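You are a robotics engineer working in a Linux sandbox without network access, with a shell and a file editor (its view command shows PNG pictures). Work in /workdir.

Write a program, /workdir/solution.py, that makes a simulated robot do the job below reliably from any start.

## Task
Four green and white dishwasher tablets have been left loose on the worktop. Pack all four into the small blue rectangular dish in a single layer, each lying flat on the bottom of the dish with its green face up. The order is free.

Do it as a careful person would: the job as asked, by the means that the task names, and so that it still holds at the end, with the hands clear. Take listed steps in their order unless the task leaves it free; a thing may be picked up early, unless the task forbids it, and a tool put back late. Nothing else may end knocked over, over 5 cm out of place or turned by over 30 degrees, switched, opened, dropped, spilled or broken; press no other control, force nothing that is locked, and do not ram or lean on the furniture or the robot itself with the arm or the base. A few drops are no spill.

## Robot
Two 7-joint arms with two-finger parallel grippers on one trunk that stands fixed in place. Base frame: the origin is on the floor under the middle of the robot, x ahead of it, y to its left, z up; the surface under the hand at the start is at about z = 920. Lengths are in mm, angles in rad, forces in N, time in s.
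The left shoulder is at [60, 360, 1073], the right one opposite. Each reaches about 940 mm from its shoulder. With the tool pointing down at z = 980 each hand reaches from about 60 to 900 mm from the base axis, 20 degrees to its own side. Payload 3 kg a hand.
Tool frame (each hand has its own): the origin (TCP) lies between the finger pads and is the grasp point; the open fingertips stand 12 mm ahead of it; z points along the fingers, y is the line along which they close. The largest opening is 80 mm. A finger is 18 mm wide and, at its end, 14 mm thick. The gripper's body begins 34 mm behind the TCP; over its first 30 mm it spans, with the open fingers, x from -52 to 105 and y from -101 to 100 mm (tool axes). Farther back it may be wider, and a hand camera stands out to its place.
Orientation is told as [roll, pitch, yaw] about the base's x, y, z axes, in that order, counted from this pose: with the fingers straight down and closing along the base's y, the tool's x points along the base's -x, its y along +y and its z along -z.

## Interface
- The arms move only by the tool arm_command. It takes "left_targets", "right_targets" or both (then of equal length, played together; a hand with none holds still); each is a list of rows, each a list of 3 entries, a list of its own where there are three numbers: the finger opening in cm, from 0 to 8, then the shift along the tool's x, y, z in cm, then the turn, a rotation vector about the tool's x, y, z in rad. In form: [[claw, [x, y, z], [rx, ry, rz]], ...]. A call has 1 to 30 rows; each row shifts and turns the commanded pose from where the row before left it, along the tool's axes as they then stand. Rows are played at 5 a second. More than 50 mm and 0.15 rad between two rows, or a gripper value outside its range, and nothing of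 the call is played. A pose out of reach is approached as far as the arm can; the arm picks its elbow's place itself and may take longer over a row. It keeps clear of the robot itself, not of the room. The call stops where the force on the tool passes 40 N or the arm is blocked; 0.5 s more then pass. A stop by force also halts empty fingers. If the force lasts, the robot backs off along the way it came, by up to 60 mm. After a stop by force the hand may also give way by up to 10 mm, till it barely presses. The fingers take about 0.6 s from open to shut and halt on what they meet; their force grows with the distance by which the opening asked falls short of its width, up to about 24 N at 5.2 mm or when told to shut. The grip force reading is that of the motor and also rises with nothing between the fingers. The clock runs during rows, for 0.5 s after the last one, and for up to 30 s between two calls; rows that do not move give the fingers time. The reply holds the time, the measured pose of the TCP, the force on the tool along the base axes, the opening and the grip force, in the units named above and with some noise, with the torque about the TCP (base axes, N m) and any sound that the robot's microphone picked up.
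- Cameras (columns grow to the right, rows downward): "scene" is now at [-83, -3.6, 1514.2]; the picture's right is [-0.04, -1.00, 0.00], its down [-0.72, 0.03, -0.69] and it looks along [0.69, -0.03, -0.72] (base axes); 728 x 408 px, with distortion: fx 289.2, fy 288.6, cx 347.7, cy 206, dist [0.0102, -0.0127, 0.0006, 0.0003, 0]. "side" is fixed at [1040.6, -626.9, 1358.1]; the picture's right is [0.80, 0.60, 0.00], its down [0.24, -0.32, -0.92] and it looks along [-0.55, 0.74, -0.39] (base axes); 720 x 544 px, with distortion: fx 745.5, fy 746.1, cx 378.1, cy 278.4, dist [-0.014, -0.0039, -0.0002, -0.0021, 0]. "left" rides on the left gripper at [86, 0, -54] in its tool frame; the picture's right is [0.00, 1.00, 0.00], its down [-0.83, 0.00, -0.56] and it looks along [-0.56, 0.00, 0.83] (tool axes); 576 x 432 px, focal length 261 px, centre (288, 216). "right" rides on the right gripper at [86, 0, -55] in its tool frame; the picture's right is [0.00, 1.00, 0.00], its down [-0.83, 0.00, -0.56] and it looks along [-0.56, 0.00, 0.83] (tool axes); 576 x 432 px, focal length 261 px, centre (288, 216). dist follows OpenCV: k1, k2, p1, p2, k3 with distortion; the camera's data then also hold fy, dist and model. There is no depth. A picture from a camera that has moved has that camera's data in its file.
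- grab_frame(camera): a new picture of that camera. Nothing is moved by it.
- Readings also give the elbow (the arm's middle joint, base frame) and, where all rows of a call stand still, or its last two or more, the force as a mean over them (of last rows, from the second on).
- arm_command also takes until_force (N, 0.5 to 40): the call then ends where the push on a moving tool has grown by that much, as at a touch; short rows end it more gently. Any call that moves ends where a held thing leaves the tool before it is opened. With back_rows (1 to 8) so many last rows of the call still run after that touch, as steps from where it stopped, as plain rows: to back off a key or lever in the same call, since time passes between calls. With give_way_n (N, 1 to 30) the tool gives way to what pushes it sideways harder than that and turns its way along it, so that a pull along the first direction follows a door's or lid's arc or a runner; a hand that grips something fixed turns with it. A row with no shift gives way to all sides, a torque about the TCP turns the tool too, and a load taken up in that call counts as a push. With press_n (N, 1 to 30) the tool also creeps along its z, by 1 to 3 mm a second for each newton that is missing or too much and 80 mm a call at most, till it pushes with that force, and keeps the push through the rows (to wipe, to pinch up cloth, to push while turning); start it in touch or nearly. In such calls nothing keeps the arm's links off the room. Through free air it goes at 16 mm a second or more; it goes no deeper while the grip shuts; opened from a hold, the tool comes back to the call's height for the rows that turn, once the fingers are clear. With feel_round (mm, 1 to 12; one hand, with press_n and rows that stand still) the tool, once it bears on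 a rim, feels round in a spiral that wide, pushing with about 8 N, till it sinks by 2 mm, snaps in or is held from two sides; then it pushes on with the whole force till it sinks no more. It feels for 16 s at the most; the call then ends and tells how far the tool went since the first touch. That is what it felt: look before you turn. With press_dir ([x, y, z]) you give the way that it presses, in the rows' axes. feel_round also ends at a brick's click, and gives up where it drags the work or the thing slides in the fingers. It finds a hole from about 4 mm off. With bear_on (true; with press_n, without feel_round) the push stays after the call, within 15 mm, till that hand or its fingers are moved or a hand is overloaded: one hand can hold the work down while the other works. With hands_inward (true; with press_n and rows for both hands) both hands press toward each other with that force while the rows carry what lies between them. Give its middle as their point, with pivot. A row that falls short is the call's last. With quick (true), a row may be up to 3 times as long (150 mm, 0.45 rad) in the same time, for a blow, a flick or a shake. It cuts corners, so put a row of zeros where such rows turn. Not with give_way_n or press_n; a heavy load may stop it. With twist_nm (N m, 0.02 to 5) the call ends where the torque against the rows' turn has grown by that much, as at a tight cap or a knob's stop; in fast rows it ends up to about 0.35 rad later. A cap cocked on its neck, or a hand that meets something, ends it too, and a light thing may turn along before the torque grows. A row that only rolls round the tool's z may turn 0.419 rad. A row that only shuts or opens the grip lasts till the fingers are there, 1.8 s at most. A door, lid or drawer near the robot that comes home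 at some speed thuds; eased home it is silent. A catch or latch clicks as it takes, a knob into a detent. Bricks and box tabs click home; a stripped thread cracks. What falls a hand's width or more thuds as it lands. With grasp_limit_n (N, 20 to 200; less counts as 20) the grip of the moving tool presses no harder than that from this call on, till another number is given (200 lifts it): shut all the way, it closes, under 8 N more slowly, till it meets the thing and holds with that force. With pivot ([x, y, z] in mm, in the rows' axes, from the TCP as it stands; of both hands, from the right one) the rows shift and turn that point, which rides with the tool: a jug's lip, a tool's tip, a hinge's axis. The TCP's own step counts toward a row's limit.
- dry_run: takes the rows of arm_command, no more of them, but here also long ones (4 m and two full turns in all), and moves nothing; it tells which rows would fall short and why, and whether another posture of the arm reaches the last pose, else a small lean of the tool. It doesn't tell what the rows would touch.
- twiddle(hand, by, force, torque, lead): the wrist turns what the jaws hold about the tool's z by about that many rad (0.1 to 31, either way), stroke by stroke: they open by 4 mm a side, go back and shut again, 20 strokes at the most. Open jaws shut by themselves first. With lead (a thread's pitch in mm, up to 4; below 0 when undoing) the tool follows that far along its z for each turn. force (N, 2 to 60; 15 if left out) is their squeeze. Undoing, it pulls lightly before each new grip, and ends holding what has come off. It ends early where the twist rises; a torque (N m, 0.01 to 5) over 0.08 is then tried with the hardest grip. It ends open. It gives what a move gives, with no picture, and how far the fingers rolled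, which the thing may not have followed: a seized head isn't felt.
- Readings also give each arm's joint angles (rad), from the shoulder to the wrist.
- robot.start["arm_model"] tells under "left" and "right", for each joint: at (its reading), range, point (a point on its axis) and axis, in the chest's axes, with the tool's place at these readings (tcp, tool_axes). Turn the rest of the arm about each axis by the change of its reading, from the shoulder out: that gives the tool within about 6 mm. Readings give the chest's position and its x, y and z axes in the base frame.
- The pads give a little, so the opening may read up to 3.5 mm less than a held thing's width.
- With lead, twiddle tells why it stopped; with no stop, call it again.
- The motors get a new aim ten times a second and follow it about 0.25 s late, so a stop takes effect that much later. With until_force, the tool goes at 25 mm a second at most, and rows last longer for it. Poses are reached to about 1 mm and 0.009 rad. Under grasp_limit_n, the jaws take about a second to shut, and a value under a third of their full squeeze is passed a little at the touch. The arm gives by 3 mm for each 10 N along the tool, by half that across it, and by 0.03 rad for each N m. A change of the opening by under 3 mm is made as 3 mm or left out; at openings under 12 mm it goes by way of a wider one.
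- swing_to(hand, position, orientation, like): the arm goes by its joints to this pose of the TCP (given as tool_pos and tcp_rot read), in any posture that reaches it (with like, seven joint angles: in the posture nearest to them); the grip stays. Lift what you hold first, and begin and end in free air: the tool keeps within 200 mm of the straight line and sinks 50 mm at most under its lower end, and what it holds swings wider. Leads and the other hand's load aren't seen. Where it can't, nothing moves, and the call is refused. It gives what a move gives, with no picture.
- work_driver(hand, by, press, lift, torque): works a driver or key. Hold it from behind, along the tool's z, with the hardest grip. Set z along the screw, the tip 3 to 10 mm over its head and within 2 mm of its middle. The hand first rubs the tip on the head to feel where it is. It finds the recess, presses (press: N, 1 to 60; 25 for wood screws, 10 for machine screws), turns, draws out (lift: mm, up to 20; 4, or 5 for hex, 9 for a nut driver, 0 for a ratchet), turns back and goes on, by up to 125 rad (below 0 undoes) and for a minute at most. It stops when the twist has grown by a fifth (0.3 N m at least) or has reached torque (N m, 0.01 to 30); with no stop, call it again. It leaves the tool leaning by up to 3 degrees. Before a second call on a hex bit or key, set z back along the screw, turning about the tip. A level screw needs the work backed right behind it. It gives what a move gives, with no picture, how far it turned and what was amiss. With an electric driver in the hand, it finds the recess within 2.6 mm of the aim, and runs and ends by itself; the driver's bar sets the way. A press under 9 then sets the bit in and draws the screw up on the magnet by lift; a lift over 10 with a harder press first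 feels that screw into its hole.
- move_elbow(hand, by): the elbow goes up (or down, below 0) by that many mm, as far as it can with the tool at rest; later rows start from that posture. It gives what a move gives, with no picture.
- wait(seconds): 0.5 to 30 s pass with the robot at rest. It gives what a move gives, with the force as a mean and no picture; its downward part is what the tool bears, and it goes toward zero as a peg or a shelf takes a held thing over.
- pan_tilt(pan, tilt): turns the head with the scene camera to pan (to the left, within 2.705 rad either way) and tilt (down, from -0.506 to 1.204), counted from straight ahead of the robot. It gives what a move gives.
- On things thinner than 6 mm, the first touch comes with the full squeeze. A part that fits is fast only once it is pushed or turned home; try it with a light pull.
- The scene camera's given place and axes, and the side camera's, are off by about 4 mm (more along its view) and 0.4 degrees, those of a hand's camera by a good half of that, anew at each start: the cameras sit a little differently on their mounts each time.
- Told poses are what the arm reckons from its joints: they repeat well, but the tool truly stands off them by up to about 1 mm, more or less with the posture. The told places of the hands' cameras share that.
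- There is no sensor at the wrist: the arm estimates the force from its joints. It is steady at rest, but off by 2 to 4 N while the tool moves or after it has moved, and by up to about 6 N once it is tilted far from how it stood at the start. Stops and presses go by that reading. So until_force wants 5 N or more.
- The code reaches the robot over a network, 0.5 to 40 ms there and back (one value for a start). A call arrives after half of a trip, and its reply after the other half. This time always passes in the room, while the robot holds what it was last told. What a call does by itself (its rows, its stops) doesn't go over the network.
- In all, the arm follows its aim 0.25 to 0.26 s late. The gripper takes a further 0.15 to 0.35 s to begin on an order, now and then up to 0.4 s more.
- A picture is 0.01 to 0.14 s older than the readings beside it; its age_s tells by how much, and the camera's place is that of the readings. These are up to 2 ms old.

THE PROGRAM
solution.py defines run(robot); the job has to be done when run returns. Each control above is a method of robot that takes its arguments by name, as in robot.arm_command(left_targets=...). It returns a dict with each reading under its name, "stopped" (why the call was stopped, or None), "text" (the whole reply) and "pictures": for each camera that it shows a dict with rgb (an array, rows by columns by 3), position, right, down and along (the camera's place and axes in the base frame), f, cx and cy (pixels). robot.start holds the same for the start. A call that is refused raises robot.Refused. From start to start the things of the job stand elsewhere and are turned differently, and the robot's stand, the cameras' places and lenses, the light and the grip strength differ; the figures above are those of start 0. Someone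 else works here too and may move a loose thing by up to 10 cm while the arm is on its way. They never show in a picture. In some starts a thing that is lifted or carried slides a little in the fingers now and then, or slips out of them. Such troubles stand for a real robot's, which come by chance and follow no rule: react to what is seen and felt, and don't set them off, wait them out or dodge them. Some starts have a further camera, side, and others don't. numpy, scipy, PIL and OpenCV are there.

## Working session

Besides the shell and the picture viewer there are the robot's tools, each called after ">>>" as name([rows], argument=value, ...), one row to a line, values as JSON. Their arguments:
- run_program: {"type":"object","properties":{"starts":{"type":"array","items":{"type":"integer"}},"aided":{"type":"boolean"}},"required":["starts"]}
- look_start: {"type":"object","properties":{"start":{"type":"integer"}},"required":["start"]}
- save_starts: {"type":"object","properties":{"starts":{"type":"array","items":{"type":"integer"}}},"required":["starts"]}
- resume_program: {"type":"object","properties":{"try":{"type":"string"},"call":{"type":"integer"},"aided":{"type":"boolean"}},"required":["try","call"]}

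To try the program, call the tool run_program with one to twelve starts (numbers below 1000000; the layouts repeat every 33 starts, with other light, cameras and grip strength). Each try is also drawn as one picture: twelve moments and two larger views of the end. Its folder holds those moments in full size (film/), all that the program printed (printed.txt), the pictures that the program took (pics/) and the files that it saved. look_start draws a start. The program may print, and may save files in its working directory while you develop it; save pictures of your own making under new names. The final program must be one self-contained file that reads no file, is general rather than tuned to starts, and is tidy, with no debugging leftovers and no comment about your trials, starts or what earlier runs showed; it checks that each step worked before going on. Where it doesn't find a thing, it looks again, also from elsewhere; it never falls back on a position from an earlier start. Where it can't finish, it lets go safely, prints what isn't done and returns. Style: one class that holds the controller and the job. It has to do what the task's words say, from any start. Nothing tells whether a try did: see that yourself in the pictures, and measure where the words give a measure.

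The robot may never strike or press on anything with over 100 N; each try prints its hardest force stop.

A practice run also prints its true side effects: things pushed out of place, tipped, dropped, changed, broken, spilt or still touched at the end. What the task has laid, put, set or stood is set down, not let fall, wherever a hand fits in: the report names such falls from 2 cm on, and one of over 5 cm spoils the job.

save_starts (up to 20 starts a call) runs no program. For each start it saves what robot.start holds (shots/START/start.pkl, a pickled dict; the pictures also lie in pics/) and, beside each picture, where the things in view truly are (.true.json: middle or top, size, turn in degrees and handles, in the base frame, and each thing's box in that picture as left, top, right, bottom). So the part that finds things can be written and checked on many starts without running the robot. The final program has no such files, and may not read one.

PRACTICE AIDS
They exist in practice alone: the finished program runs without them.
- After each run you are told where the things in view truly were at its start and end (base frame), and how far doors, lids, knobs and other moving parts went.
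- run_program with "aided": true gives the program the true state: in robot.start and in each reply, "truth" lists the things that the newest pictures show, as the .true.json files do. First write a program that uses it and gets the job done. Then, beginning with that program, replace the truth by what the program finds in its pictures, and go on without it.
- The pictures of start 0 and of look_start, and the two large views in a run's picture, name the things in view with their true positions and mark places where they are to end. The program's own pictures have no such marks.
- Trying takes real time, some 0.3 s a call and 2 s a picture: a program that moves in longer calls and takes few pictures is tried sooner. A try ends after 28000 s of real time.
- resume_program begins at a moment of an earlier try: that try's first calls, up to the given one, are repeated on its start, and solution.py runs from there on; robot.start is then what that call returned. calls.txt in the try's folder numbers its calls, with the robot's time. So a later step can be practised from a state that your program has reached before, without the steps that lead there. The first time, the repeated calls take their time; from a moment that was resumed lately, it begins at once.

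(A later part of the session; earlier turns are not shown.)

View /tmp/a.png

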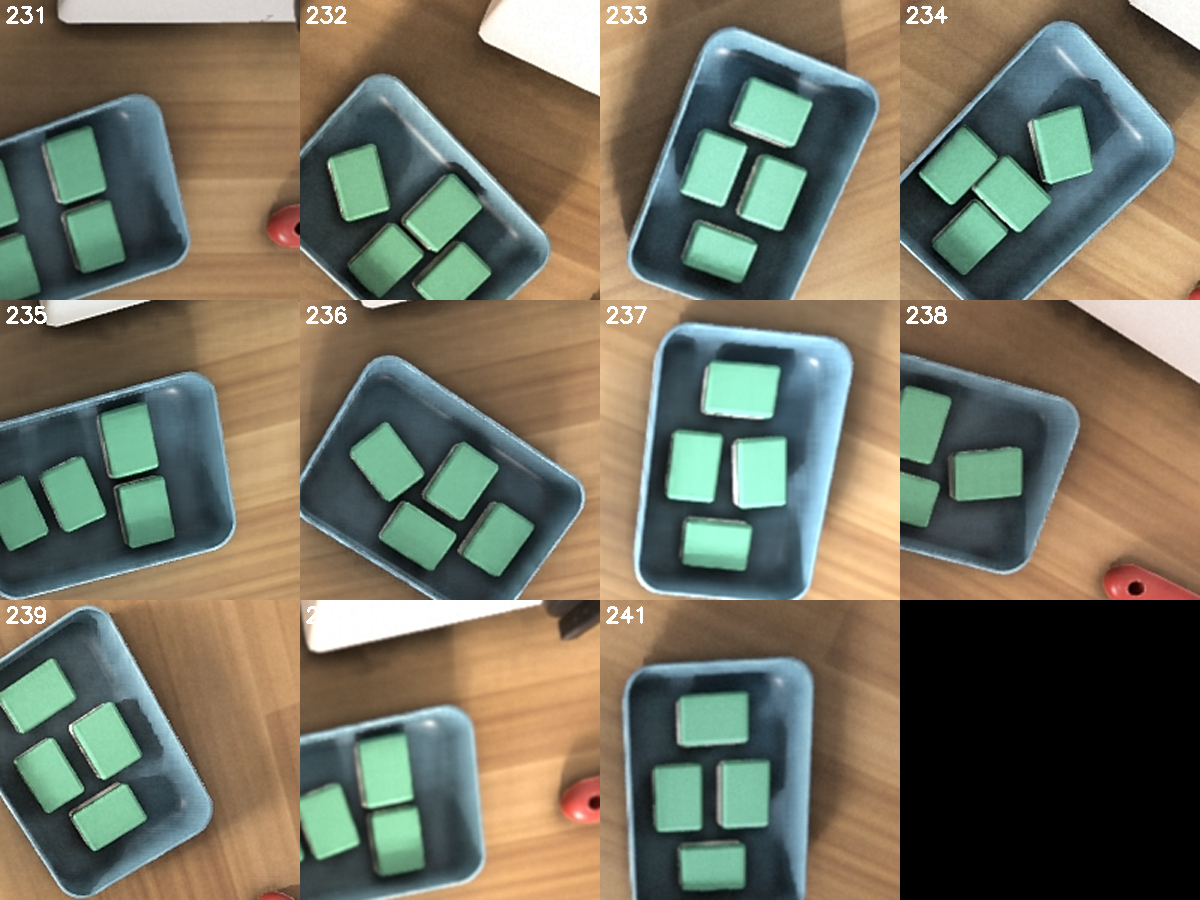

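>>> run_program(starts=[242,243,244,245,246,247,248,249,250,251,252], aided=false)

```text
start 242: the program ran to its end; ended at 163 s after 84 calls; force stops 0; side effects: none; picture: runs/019_start242/film.png
truly, at the start (base frame, mm): dishwasher tablet middle [628.0, 229.0, 927.0], turned -65.0 degrees; tablet dish top [727.0, 64.0, 924.0], turned 159.0 degrees; dishwasher tablet middle [588.0, 21.0, 927.0], turned 58.0 degrees; dishwasher tablet middle [665.0, -65.0, 927.0], turned 51.0 degrees; dishwasher tablet middle [507.0, -171.0, 927.0], turned -124.0 degrees; coffee tin lid middle [805.0, 205.0, 988.0], turned -90.0 degrees; spoon middle [748.0, 360.0, 929.0], turned -97.0 degrees; tablet dish middle [727.0, 64.0, 934.0], turned 159.0 degrees; dish brush middle [750.0, -180.0, 940.0], turned -88.0 degrees; ground coffee tin middle [805.0, 205.0, 955.0], turned -90.0 degrees; teaspoon middle [815.0, 375.0, 927.0], turned -76.0 degrees; right hot plate heat dial middle [843.0, -270.0, 963.0], turned to 210.0 degrees (shut 210.0, open 0.0); kettle switch middle [893.0, 207.0, 958.0], turned to 0.0 degrees (shut 0.0, open 14.0); left hot plate heat dial middle [843.0, -40.0, 963.0], turned to 210.0 degrees (shut 210.0, open 0.0); mug middle [798.0, 525.0, 967.0], turned 155.0 degrees
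truly, at the end (base frame, mm): dishwasher tablet middle [727.0, 86.0, 931.0], turned -22.0 degrees; tablet dish top [727.0, 64.0, 924.0], turned 159.0 degrees; dishwasher tablet middle [712.0, 53.0, 931.0], turned 69.0 degrees; dishwasher tablet middle [757.0, 50.0, 931.0], turned 138.0 degrees; dishwasher tablet middle [687.0, 79.0, 931.0], turned -111.0 degrees; spoon middle [748.0, 360.0, 929.0], turned -97.0 degrees; tumbler middle [755.0, 645.0, 966.0], turned -90.0 degrees
truly, parts that move: right hot plate heat dial turns from 210 (shut) to 0 (open) degrees: 210 at the start, 210 to 210 on the way, 210 at the end; kettle switch turns from 0 (shut) to 14 (open) degrees: 0 at the start, 0 to 0 on the way, 0 at the end; left hot plate heat dial turns from 210 (shut) to 0 (open) degrees: 210 at the start, 210 to 210 on the way, 210 at the end; store cupboard drawer slides from 0 (shut) to 585 (open) mm: 0 at the start, 0 to 0 on the way, 0 at the end; kettle lid turns from 0 (shut) to 82 (open) degrees: -0 at the start, -0 to -0 on the way, -0 at the end; top drawer slides from 0 (shut) to 585 (open) mm: 0 at the start, 0 to 0 on the way, 0 at the end
All four tablets lie flat in the dish, green face up.

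start 243: the program ran to its end; ended at 154 s after 80 calls; force stops 0; side effects: none; picture: runs/019_start243/film.png
truly, at the start (base frame, mm): dishwasher tablet middle [590.0, 153.0, 927.0], turned 5.0 degrees; tablet dish top [683.0, -38.0, 924.0], turned -105.0 degrees; dishwasher tablet middle [643.0, 74.0, 927.0], turned 75.0 degrees; dishwasher tablet middle [595.0, -128.0, 927.0], turned -93.0 degrees; dishwasher tablet middle [474.0, -162.0, 927.0], turned -116.0 degrees; spoon middle [698.0, 260.0, 929.0], turned -97.0 degrees; coffee tin lid middle [755.0, 105.0, 988.0], turned -90.0 degrees; teaspoon middle [765.0, 275.0, 927.0], turned -76.0 degrees; mug middle [748.0, 425.0, 967.0], turned 155.0 degrees; ground coffee tin middle [755.0, 105.0, 955.0], turned -90.0 degrees; kitchen scale tare button middle [849.0, 330.0, 939.0], slid to -0.0 (shut 0.0, open 2.0); dish brush middle [700.0, -280.0, 940.0], turned -88.0 degrees; kettle switch middle [843.0, 107.0, 958.0], turned to 0.0 degrees (shut 0.0, open 14.0); kettle lid middle [941.0, 159.0, 1135.0], turned to -0.0 degrees (shut 0.0, open 82.0); tumbler middle [705.0, 545.0, 966.0], turned -90.0 degrees; tablet dish middle [683.0, -38.0, 934.0], turned -105.0 degrees
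truly, at the end (base frame, mm): dishwasher tablet middle [667.0, -37.0, 931.0], turned -15.0 degrees; tablet dish top [683.0, -38.0, 924.0], turned -105.0 degrees; dishwasher tablet middle [703.0, -48.0, 931.0], turned 76.0 degrees; dishwasher tablet middle [673.0, -73.0, 931.0], turned -14.0 degrees; dishwasher tablet middle [689.0, -3.0, 931.0], turned -95.0 degrees; tumbler middle [705.0, 545.0, 966.0], turned -90.0 degrees; dish brush middle [700.0, -280.0, 940.0], turned -88.0 degrees; mug middle [748.0, 425.0, 967.0], turned 155.0 degrees; spoon middle [698.0, 260.0, 929.0], turned -97.0 degrees; espresso cup middle [755.0, 640.0, 948.0], turned -140.0 degrees
truly, parts that move: kitchen scale tare button slides from 0 (shut) to 2 (open) mm: -0 at the start, -0 to -0 on the way, -0 at the end; kettle switch turns from 0 (shut) to 14 (open) degrees: 0 at the start, 0 to 0 on the way, 0 at the end; kettle lid turns from 0 (shut) to 82 (open) degrees: -0 at the start, -0 to -0 on the way, -0 at the end; left hot plate heat dial turns from 210 (shut) to 0 (open) degrees: 210 at the start, 210 to 210 on the way, 210 at the end; right hot plate heat dial turns from 210 (shut) to 0 (open) degrees: 210 at the start, 210 to 210 on the way, 210 at the end; store cupboard drawer slides from 0 (shut) to 585 (open) mm: 0 at the start, 0 to 0 on the way, 0 at the end; top drawer slides from 0 (shut) to 585 (open) mm: 0 at the start, 0 to 0 on the way, 0 at the end
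All four tablets lie flat in the dish, green face up.

start 244: the program ran to its end; ended at 236 s after 127 calls; force stops 0; side effects: none; picture: runs/019_start244/film.png
truly, at the start (base frame, mm): dishwasher tablet middle [635.0, 222.0, 927.0], turned 115.0 degrees; tablet dish top [770.0, 61.0, 924.0], turned -109.0 degrees; dishwasher tablet middle [646.0, 21.0, 927.0], turned -84.0 degrees; dishwasher tablet middle [640.0, -56.0, 927.0], turned 23.0 degrees; dishwasher tablet middle [485.0, -98.0, 927.0], turned 68.0 degrees; dish brush middle [750.0, -180.0, 940.0], turned -88.0 degrees; right hot plate heat dial middle [843.0, -270.0, 963.0], turned to 210.0 degrees (shut 210.0, open 0.0); coffee tin lid middle [805.0, 205.0, 988.0], turned -90.0 degrees; left hot plate heat dial middle [843.0, -40.0, 963.0], turned to 210.0 degrees (shut 210.0, open 0.0); spoon middle [748.0, 360.0, 929.0], turned -97.0 degrees; ground coffee tin middle [805.0, 205.0, 955.0], turned -90.0 degrees; tablet dish middle [770.0, 61.0, 934.0], turned -109.0 degrees; teaspoon middle [815.0, 375.0, 927.0], turned -76.0 degrees; kettle lid middle [991.0, 259.0, 1135.0], turned to -0.0 degrees (shut 0.0, open 82.0); kettle switch middle [893.0, 207.0, 958.0], turned to 0.0 degrees (shut 0.0, open 14.0); mug middle [798.0, 525.0, 967.0], turned 155.0 degrees
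truly, at the end (base frame, mm): dishwasher tablet middle [713.0, 62.0, 931.0], turned 54.0 degrees; tablet dish top [733.0, 53.0, 924.0], turned -126.0 degrees; dishwasher tablet middle [740.0, 38.0, 931.0], turned -37.0 degrees; dishwasher tablet middle [756.0, 77.0, 931.0], turned 33.0 degrees; dishwasher tablet middle [708.0, 16.0, 931.0], turned 144.0 degrees; spoon middle [748.0, 360.0, 929.0], turned -97.0 degrees; tumbler middle [755.0, 645.0, 966.0], turned -90.0 degrees
truly, parts that move: right hot plate heat dial turns from 210 (shut) to 0 (open) degrees: 210 at the start, 210 to 210 on the way, 210 at the end; left hot plate heat dial turns from 210 (shut) to 0 (open) degrees: 210 at the start, 210 to 210 on the way, 210 at the end; kettle lid turns from 0 (shut) to 82 (open) degrees: -0 at the start, -0 to -0 on the way, -0 at the end; kettle switch turns from 0 (shut) to 14 (open) degrees: 0 at the start, 0 to 0 on the way, 0 at the end; store cupboard drawer slides from 0 (shut) to 585 (open) mm: 0 at the start, 0 to 0 on the way, 0 at the end; top drawer slides from 0 (shut) to 585 (open) mm: 0 at the start, 0 to 0 on the way, 0 at the end; kitchen scale tare button slides from 0 (shut) to 2 (open) mm: -0 at the start, -0 to -0 on the way, -0 at the end
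All four tablets lie flat in the dish, green face up.

start 245: the program ran to its end; ended at 190 s after 108 calls; force stops 0; side effects: none; picture: runs/019_start245/film.png
truly, at the start (base frame, mm): dishwasher tablet middle [545.0, 113.0, 927.0], turned 139.0 degrees; tablet dish top [715.0, -30.0, 924.0], turned -90.0 degrees; dishwasher tablet middle [597.0, 47.0, 927.0], turned -70.0 degrees; dishwasher tablet middle [522.0, -78.0, 927.0], turned -87.0 degrees; dishwasher tablet middle [508.0, -246.0, 927.0], turned 150.0 degrees; coffee tin lid middle [755.0, 105.0, 988.0], turned -90.0 degrees; dish brush middle [700.0, -280.0, 940.0], turned -88.0 degrees; spoon middle [698.0, 260.0, 929.0], turned -97.0 degrees; ground coffee tin middle [755.0, 105.0, 955.0], turned -90.0 degrees; teaspoon middle [765.0, 275.0, 927.0], turned -76.0 degrees; right hot plate heat dial middle [793.0, -370.0, 963.0], turned to 210.0 degrees (shut 210.0, open 0.0); kettle switch middle [843.0, 107.0, 958.0], turned to 0.0 degrees (shut 0.0, open 14.0); kettle lid middle [941.0, 159.0, 1135.0], turned to -0.0 degrees (shut 0.0, open 82.0); mug middle [748.0, 425.0, 967.0], turned 155.0 degrees; left hot plate heat dial middle [793.0, -140.0, 963.0], turned to 210.0 degrees (shut 210.0, open 0.0); kitchen scale tare button middle [849.0, 330.0, 939.0], slid to -0.0 (shut 0.0, open 2.0)
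truly, at the end (base frame, mm): dishwasher tablet middle [714.0, 12.0, 931.0], turned -170.0 degrees; tablet dish top [715.0, -30.0, 924.0], turned -90.0 degrees; dishwasher tablet middle [714.0, -23.0, 931.0], turned -170.0 degrees; dishwasher tablet middle [735.0, -55.0, 931.0], turned 179.0 degrees; dishwasher tablet middle [695.0, -57.0, 931.0], turned -180.0 degrees; tumbler middle [705.0, 545.0, 966.0], turned -90.0 degrees; dish brush middle [700.0, -280.0, 940.0], turned -88.0 degrees; mug middle [748.0, 425.0, 967.0], turned 155.0 degrees; spoon middle [698.0, 260.0, 929.0], turned -97.0 degrees; espresso cup middle [755.0, 640.0, 948.0], turned -140.0 degrees
truly, parts that move: right hot plate heat dial turns from 210 (shut) to 0 (open) degrees: 210 at the start, 210 to 210 on the way, 210 at the end; kettle switch turns from 0 (shut) to 14 (open) degrees: 0 at the start, 0 to 0 on the way, 0 at the end; kettle lid turns from 0 (shut) to 82 (open) degrees: -0 at the start, -0 to -0 on the way, -0 at the end; left hot plate heat dial turns from 210 (shut) to 0 (open) degrees: 210 at the start, 210 to 210 on the way, 210 at the end; kitchen scale tare button slides from 0 (shut) to 2 (open) mm: -0 at the start, -0 to -0 on the way, -0 at the end; store cupboard drawer slides from 0 (shut) to 585 (open) mm: 0 at the start, 0 to 0 on the way, 0 at the end; top drawer slides from 0 (shut) to 585 (open) mm: 0 at the start, 0 to 0 on the way, 0 at the end
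All four tablets lie flat in the dish, green face up.

start 246: the program ran to its end; ended at 159 s after 82 calls; force stops 0; side effects: none; picture: runs/019_start246/film.png
truly, at the start (base frame, mm): dishwasher tablet middle [677.0, 279.0, 927.0], turned 17.0 degrees; tablet dish top [724.0, 66.0, 924.0], turned 62.0 degrees; dishwasher tablet middle [602.0, 107.0, 927.0], turned 9.0 degrees; dishwasher tablet middle [609.0, 18.0, 927.0], turned -36.0 degrees; dishwasher tablet middle [531.0, -79.0, 927.0], turned 113.0 degrees; dish brush middle [750.0, -180.0, 940.0], turned -88.0 degrees; right hot plate heat dial middle [843.0, -270.0, 963.0], turned to 210.0 degrees (shut 210.0, open 0.0); coffee tin lid middle [805.0, 205.0, 988.0], turned -90.0 degrees; spoon middle [748.0, 360.0, 929.0], turned -97.0 degrees; ground coffee tin middle [805.0, 205.0, 955.0], turned -90.0 degrees; left hot plate heat dial middle [843.0, -40.0, 963.0], turned to 210.0 degrees (shut 210.0, open 0.0); teaspoon middle [815.0, 375.0, 927.0], turned -76.0 degrees; mug middle [798.0, 525.0, 967.0], turned 155.0 degrees; kettle lid middle [991.0, 259.0, 1135.0], turned to -0.0 degrees (shut 0.0, open 82.0); tablet dish middle [724.0, 66.0, 934.0], turned 62.0 degrees; kettle switch middle [893.0, 207.0, 958.0], turned to 0.0 degrees (shut 0.0, open 14.0)
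truly, at the end (base frame, mm): dishwasher tablet middle [734.0, 51.0, 931.0], turned -28.0 degrees; tablet dish top [724.0, 66.0, 924.0], turned 62.0 degrees; dishwasher tablet middle [703.0, 27.0, 931.0], turned -29.0 degrees; dishwasher tablet middle [702.0, 70.0, 931.0], turned -118.0 degrees; dishwasher tablet middle [740.0, 95.0, 931.0], turned 42.0 degrees; spoon middle [748.0, 360.0, 929.0], turned -97.0 degrees; tumbler middle [755.0, 645.0, 966.0], turned -90.0 degrees
truly, parts that move: right hot plate heat dial turns from 210 (shut) to 0 (open) degrees: 210 at the start, 210 to 210 on the way, 210 at the end; left hot plate heat dial turns from 210 (shut) to 0 (open) degrees: 210 at the start, 210 to 210 on the way, 210 at the end; kettle lid turns from 0 (shut) to 82 (open) degrees: -0 at the start, -0 to -0 on the way, -0 at the end; kettle switch turns from 0 (shut) to 14 (open) degrees: 0 at the start, 0 to 0 on the way, 0 at the end; store cupboard drawer slides from 0 (shut) to 585 (open) mm: 0 at the start, 0 to 0 on the way, 0 at the end; top drawer slides from 0 (shut) to 585 (open) mm: 0 at the start, 0 to 0 on the way, 0 at the end
All four tablets lie flat in the dish, green face up.

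start 247: the program ran to its end; ended at 150 s after 80 calls; force stops 0; side effects: none; picture: runs/019_start247/film.png
truly, at the start (base frame, mm): dishwasher tablet middle [655.0, 107.0, 927.0], turned 22.0 degrees; tablet dish top [682.0, -39.0, 924.0], turned -21.0 degrees; dishwasher tablet middle [564.0, -37.0, 927.0], turned 70.0 degrees; dishwasher tablet middle [633.0, -148.0, 927.0], turned 156.0 degrees; dishwasher tablet middle [536.0, -224.0, 927.0], turned -98.0 degrees; tablet dish middle [682.0, -39.0, 934.0], turned -21.0 degrees; dish brush middle [750.0, -280.0, 940.0], turned -88.0 degrees; coffee tin lid middle [805.0, 105.0, 988.0], turned -90.0 degrees; spoon middle [748.0, 260.0, 929.0], turned -97.0 degrees; ground coffee tin middle [805.0, 105.0, 955.0], turned -90.0 degrees
truly, at the end (base frame, mm): dishwasher tablet middle [721.0, -53.0, 931.0], turned 69.0 degrees; tablet dish top [682.0, -39.0, 924.0], turned -21.0 degrees; dishwasher tablet middle [690.0, -18.0, 931.0], turned 159.0 degrees; dishwasher tablet middle [643.0, -23.0, 931.0], turned 69.0 degrees; dishwasher tablet middle [670.0, -52.0, 931.0], turned -111.0 degrees; tumbler middle [755.0, 545.0, 966.0], turned -90.0 degrees; dish brush middle [750.0, -280.0, 940.0], turned -88.0 degrees
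truly, parts that move: left hot plate heat dial turns from 210 (shut) to 0 (open) degrees: 210 at the start, 210 to 210 on the way, 210 at the end; kettle switch turns from 0 (shut) to 14 (open) degrees: 0 at the start, 0 to 0 on the way, 0 at the end; right hot plate heat dial turns from 210 (shut) to 0 (open) degrees: 210 at the start, 210 to 210 on the way, 210 at the end; store cupboard drawer slides from 0 (shut) to 585 (open) mm: 0 at the start, 0 to 0 on the way, 0 at the end; top drawer slides from 0 (shut) to 585 (open) mm: 0 at the start, 0 to 0 on the way, 0 at the end; second drawer slides from 0 (shut) to 585 (open) mm: 0 at the start, 0 to 0 on the way, 0 at the end
All four tablets lie flat in the dish, green face up.

start 248: the program ran to its end; ended at 172 s after 91 calls; force stops 0; side effects: none; picture: runs/019_start248/film.png
truly, at the start (base frame, mm): dishwasher tablet middle [468.0, 99.0, 927.0], turned 56.0 degrees; tablet dish top [701.0, 4.0, 924.0], turned -109.0 degrees; dishwasher tablet middle [593.0, 36.0, 927.0], turned 163.0 degrees; dishwasher tablet middle [586.0, -156.0, 927.0], turned -157.0 degrees; dishwasher tablet middle [546.0, -248.0, 927.0], turned 30.0 degrees; coffee tin lid middle [805.0, 155.0, 988.0], turned -90.0 degrees; spoon middle [748.0, 310.0, 929.0], turned -97.0 degrees; ground coffee tin middle [805.0, 155.0, 955.0], turned -90.0 degrees; dish brush middle [750.0, -230.0, 940.0], turned -88.0 degrees; teaspoon middle [815.0, 325.0, 927.0], turned -76.0 degrees; tablet dish middle [701.0, 4.0, 934.0], turned -109.0 degrees; kettle switch middle [893.0, 157.0, 958.0], turned to 0.0 degrees (shut 0.0, open 14.0); right hot plate heat dial middle [843.0, -320.0, 963.0], turned to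 210.0 degrees (shut 210.0, open 0.0); kettle lid middle [991.0, 209.0, 1135.0], turned to -0.0 degrees (shut 0.0, open 82.0); mug middle [798.0, 475.0, 967.0], turned 155.0 degrees; left hot plate heat dial middle [843.0, -90.0, 963.0], turned to 210.0 degrees (shut 210.0, open 0.0)
truly, at the end (base frame, mm): dishwasher tablet middle [688.0, -35.0, 931.0], turned -19.0 degrees; tablet dish top [701.0, 4.0, 924.0], turned -109.0 degrees; dishwasher tablet middle [715.0, 41.0, 931.0], turned -19.0 degrees; dishwasher tablet middle [719.0, 0.0, 931.0], turned -108.0 degrees; dishwasher tablet middle [685.0, 10.0, 931.0], turned 71.0 degrees; tumbler middle [755.0, 595.0, 966.0], turned -90.0 degrees
truly, parts that move: kettle switch turns from 0 (shut) to 14 (open) degrees: 0 at the start, 0 to 0 on the way, 0 at the end; right hot plate heat dial turns from 210 (shut) to 0 (open) degrees: 210 at the start, 210 to 210 on the way, 210 at the end; kettle lid turns from 0 (shut) to 82 (open) degrees: -0 at the start, -0 to -0 on the way, -0 at the end; left hot plate heat dial turns from 210 (shut) to 0 (open) degrees: 210 at the start, 210 to 210 on the way, 210 at the end; store cupboard drawer slides from 0 (shut) to 585 (open) mm: 0 at the start, 0 to 0 on the way, 0 at the end; top drawer slides from 0 (shut) to 585 (open) mm: 0 at the start, 0 to 0 on the way, 0 at the end
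All four tablets lie flat in the dish, green face up.

start 249: the program ran to its end; ended at 159 s after 81 calls; force stops 0; side effects: none; picture: runs/019_start249/film.png
truly, at the start (base frame, mm): dishwasher tablet middle [498.0, 169.0, 927.0], turned -157.0 degrees; tablet dish top [715.0, 20.0, 924.0], turned -90.0 degrees; dishwasher tablet middle [617.0, 105.0, 927.0], turned -20.0 degrees; dishwasher tablet middle [612.0, -92.0, 927.0], turned 122.0 degrees; dishwasher tablet middle [534.0, -196.0, 927.0], turned -140.0 degrees; coffee tin lid middle [755.0, 155.0, 988.0], turned -90.0 degrees; dish brush middle [700.0, -230.0, 940.0], turned -88.0 degrees; spoon middle [698.0, 310.0, 929.0], turned -97.0 degrees; ground coffee tin middle [755.0, 155.0, 955.0], turned -90.0 degrees; teaspoon middle [765.0, 325.0, 927.0], turned -76.0 degrees; right hot plate heat dial middle [793.0, -320.0, 963.0], turned to 210.0 degrees (shut 210.0, open 0.0); tablet dish middle [715.0, 20.0, 934.0], turned -90.0 degrees; kettle switch middle [843.0, 157.0, 958.0], turned to 0.0 degrees (shut 0.0, open 14.0); left hot plate heat dial middle [793.0, -90.0, 963.0], turned to 210.0 degrees (shut 210.0, open 0.0); kettle lid middle [941.0, 209.0, 1135.0], turned to -0.0 degrees (shut 0.0, open 82.0); mug middle [748.0, 475.0, 967.0], turned 155.0 degrees
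truly, at the end (base frame, mm): dishwasher tablet middle [714.0, 29.0, 931.0], turned -170.0 degrees; tablet dish top [715.0, 20.0, 924.0], turned -90.0 degrees; dishwasher tablet middle [735.0, -5.0, 931.0], turned 0.0 degrees; dishwasher tablet middle [715.0, 61.0, 931.0], turned -170.0 degrees; dishwasher tablet middle [694.0, -6.0, 931.0], turned -180.0 degrees; tumbler middle [705.0, 595.0, 966.0], turned -90.0 degrees; mug middle [748.0, 475.0, 967.0], turned 155.0 degrees; spoon middle [698.0, 310.0, 929.0], turned -97.0 degrees; dish brush middle [700.0, -230.0, 940.0], turned -88.0 degrees
truly, parts that move: right hot plate heat dial turns from 210 (shut) to 0 (open) degrees: 210 at the start, 210 to 210 on the way, 210 at the end; kettle switch turns from 0 (shut) to 14 (open) degrees: 0 at the start, 0 to 0 on the way, 0 at the end; left hot plate heat dial turns from 210 (shut) to 0 (open) degrees: 210 at the start, 210 to 210 on the way, 210 at the end; kettle lid turns from 0 (shut) to 82 (open) degrees: -0 at the start, -0 to -0 on the way, -0 at the end; store cupboard drawer slides from 0 (shut) to 585 (open) mm: 0 at the start, 0 to 0 on the way, 0 at the end; top drawer slides from 0 (shut) to 585 (open) mm: 0 at the start, 0 to 0 on the way, 0 at the end; second drawer slides from 0 (shut) to 585 (open) mm: 0 at the start, 0 to 0 on the way, 0 at the end
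All four tablets lie flat in the dish, green face up.

start 250: the program ran to its end; ended at 143 s after 80 calls; force stops 0; side effects: none; picture: runs/019_start250/film.png
truly, at the start (base frame, mm): dishwasher tablet middle [541.0, 60.0, 927.0], turned -164.0 degrees; tablet dish top [765.0, -30.0, 924.0], turned -90.0 degrees; dishwasher tablet middle [623.0, -24.0, 927.0], turned 28.0 degrees; dishwasher tablet middle [650.0, -107.0, 927.0], turned -24.0 degrees; dishwasher tablet middle [521.0, -139.0, 927.0], turned 13.0 degrees; spoon middle [748.0, 260.0, 929.0], turned -97.0 degrees; coffee tin lid middle [805.0, 105.0, 988.0], turned -90.0 degrees; teaspoon middle [815.0, 275.0, 927.0], turned -76.0 degrees; ground coffee tin middle [805.0, 105.0, 955.0], turned -90.0 degrees; mug middle [798.0, 425.0, 967.0], turned 155.0 degrees; dish brush middle [750.0, -280.0, 940.0], turned -88.0 degrees; tablet dish middle [765.0, -30.0, 934.0], turned -90.0 degrees; kettle switch middle [893.0, 107.0, 958.0], turned to 0.0 degrees (shut 0.0, open 14.0); tumbler middle [755.0, 545.0, 966.0], turned -90.0 degrees; kitchen scale tare button middle [899.0, 330.0, 939.0], slid to -0.0 (shut 0.0, open 2.0); top drawer middle [714.0, 293.0, 724.0], slid to 0.0 (shut 0.0, open 585.0)
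truly, at the end (base frame, mm): dishwasher tablet middle [743.0, -30.0, 931.0], turned -90.0 degrees; tablet dish top [765.0, -30.0, 924.0], turned -90.0 degrees; dishwasher tablet middle [782.0, -19.0, 931.0], turned 20.0 degrees; dishwasher tablet middle [766.0, 11.0, 931.0], turned 10.0 degrees; dishwasher tablet middle [767.0, -62.0, 931.0], turned 30.0 degrees; tumbler middle [755.0, 545.0, 966.0], turned -90.0 degrees; dish brush middle [750.0, -280.0, 940.0], turned -88.0 degrees
truly, parts that move: kettle switch turns from 0 (shut) to 14 (open) degrees: 0 at the start, 0 to 0 on the way, 0 at the end; kitchen scale tare button slides from 0 (shut) to 2 (open) mm: -0 at the start, -0 to -0 on the way, -0 at the end; top drawer slides from 0 (shut) to 585 (open) mm: 0 at the start, 0 to 0 on the way, 0 at the end; left hot plate heat dial turns from 210 (shut) to 0 (open) degrees: 210 at the start, 210 to 210 on the way, 210 at the end; right hot plate heat dial turns from 210 (shut) to 0 (open) degrees: 210 at the start, 210 to 210 on the way, 210 at the end; kettle lid turns from 0 (shut) to 82 (open) degrees: -0 at the start, -0 to -0 on the way, -0 at the end; store cupboard drawer slides from 0 (shut) to 585 (open) mm: 0 at the start, 0 to 0 on the way, 0 at the end
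All four tablets lie flat in the dish, green face up.

start 251: the program ran to its end; ended at 158 s after 94 calls; force stops 0; side effects: none; picture: runs/019_start251/film.png
truly, at the start (base frame, mm): dishwasher tablet middle [569.0, 121.0, 927.0], turned 65.0 degrees; tablet dish top [703.0, 20.0, 924.0], turned -92.0 degrees; dishwasher tablet middle [597.0, 6.0, 927.0], turned 44.0 degrees; dishwasher tablet middle [586.0, -43.0, 927.0], turned -177.0 degrees; dishwasher tablet middle [688.0, -185.0, 927.0], turned 48.0 degrees; spoon middle [798.0, 310.0, 929.0], turned -97.0 degrees; coffee tin lid middle [855.0, 155.0, 988.0], turned -90.0 degrees; teaspoon middle [865.0, 325.0, 927.0], turned -76.0 degrees; ground coffee tin middle [855.0, 155.0, 955.0], turned -90.0 degrees; mug middle [848.0, 475.0, 967.0], turned 155.0 degrees; dish brush middle [800.0, -230.0, 940.0], turned -88.0 degrees; tablet dish middle [703.0, 20.0, 934.0], turned -92.0 degrees; kitchen scale tare button middle [949.0, 380.0, 939.0], slid to -0.0 (shut 0.0, open 2.0); kettle switch middle [943.0, 157.0, 958.0], turned to 0.0 degrees (shut 0.0, open 14.0); tumbler middle [805.0, 595.0, 966.0], turned -90.0 degrees; kettle lid middle [1041.0, 209.0, 1135.0], turned to -0.0 degrees (shut 0.0, open 82.0)
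truly, at the end (base frame, mm): dishwasher tablet middle [721.0, 20.0, 931.0], turned 88.0 degrees; tablet dish top [703.0, 20.0, 924.0], turned -92.0 degrees; dishwasher tablet middle [701.0, -20.0, 931.0], turned -2.0 degrees; dishwasher tablet middle [704.0, 59.0, 931.0], turned 179.0 degrees; dishwasher tablet middle [684.0, 20.0, 931.0], turned 88.0 degrees
truly, parts that move: kitchen scale tare button slides from 0 (shut) to 2 (open) mm: -0 at the start, -0 to -0 on the way, -0 at the end; kettle switch turns from 0 (shut) to 14 (open) degrees: 0 at the start, 0 to 0 on the way, 0 at the end; kettle lid turns from 0 (shut) to 82 (open) degrees: -0 at the start, -0 to -0 on the way, -0 at the end; right hot plate heat dial turns from 210 (shut) to 0 (open) degrees: 210 at the start, 210 to 210 on the way, 210 at the end; left hot plate heat dial turns from 210 (shut) to 0 (open) degrees: 210 at the start, 210 to 210 on the way, 210 at the end; store cupboard drawer slides from 0 (shut) to 585 (open) mm: 0 at the start, 0 to 0 on the way, 0 at the end; top drawer slides from 0 (shut) to 585 (open) mm: 0 at the start, 0 to 0 on the way, 0 at the end
All four tablets lie flat in the dish, green face up.

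start 252: the program ran to its end; ended at 222 s after 131 calls; force stops 0; side effects: none; picture: runs/019_start252/film.png
truly, at the start (base frame, mm): dishwasher tablet middle [578.0, 210.0, 927.0], turned 137.0 degrees; tablet dish top [715.0, 20.0, 924.0], turned -90.0 degrees; dishwasher tablet middle [636.0, 43.0, 927.0], turned -27.0 degrees; dishwasher tablet middle [542.0, -44.0, 927.0], turned 171.0 degrees; dishwasher tablet middle [464.0, -193.0, 927.0], turned -144.0 degrees; spoon middle [698.0, 310.0, 929.0], turned -97.0 degrees; coffee tin lid middle [755.0, 155.0, 988.0], turned -90.0 degrees; teaspoon middle [765.0, 325.0, 927.0], turned -76.0 degrees; ground coffee tin middle [755.0, 155.0, 955.0], turned -90.0 degrees; dish brush middle [700.0, -230.0, 940.0], turned -88.0 degrees; mug middle [748.0, 475.0, 967.0], turned 155.0 degrees; kettle switch middle [843.0, 157.0, 958.0], turned to 0.0 degrees (shut 0.0, open 14.0); kettle lid middle [941.0, 209.0, 1135.0], turned to -0.0 degrees (shut 0.0, open 82.0); kitchen scale tare button middle [849.0, 380.0, 939.0], slid to -0.0 (shut 0.0, open 2.0); left hot plate heat dial middle [793.0, -90.0, 963.0], turned to 210.0 degrees (shut 210.0, open 0.0); tablet dish middle [715.0, 20.0, 934.0], turned -90.0 degrees
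truly, at the end (base frame, mm): dishwasher tablet middle [693.0, -6.0, 931.0], turned -179.0 degrees; tablet dish top [715.0, 20.0, 924.0], turned -90.0 degrees; dishwasher tablet middle [716.0, 61.0, 931.0], turned 10.0 degrees; dishwasher tablet middle [714.0, 29.0, 931.0], turned -170.0 degrees; dishwasher tablet middle [734.0, -5.0, 931.0], turned -180.0 degrees; tumbler middle [705.0, 595.0, 966.0], turned -90.0 degrees; mug middle [748.0, 475.0, 967.0], turned 155.0 degrees; spoon middle [698.0, 310.0, 929.0], turned -97.0 degrees; dish brush middle [700.0, -230.0, 940.0], turned -88.0 degrees
truly, parts that move: kettle switch turns from 0 (shut) to 14 (open) degrees: 0 at the start, 0 to 0 on the way, 0 at the end; kettle lid turns from 0 (shut) to 82 (open) degrees: -0 at the start, -0 to -0 on the way, -0 at the end; kitchen scale tare button slides from 0 (shut) to 2 (open) mm: -0 at the start, -0 to -0 on the way, -0 at the end; left hot plate heat dial turns from 210 (shut) to 0 (open) degrees: 210 at the start, 210 to 210 on the way, 210 at the end; right hot plate heat dial turns from 210 (shut) to 0 (open) degrees: 210 at the start, 210 to 210 on the way, 210 at the end; store cupboard drawer slides from 0 (shut) to 585 (open) mm: 0 at the start, 0 to 0 on the way, 0 at the end; top drawer slides from 0 (shut) to 585 (open) mm: 0 at the start, 0 to 0 on the way, 0 at the end
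All four tablets lie flat in the dish, green face up.
```

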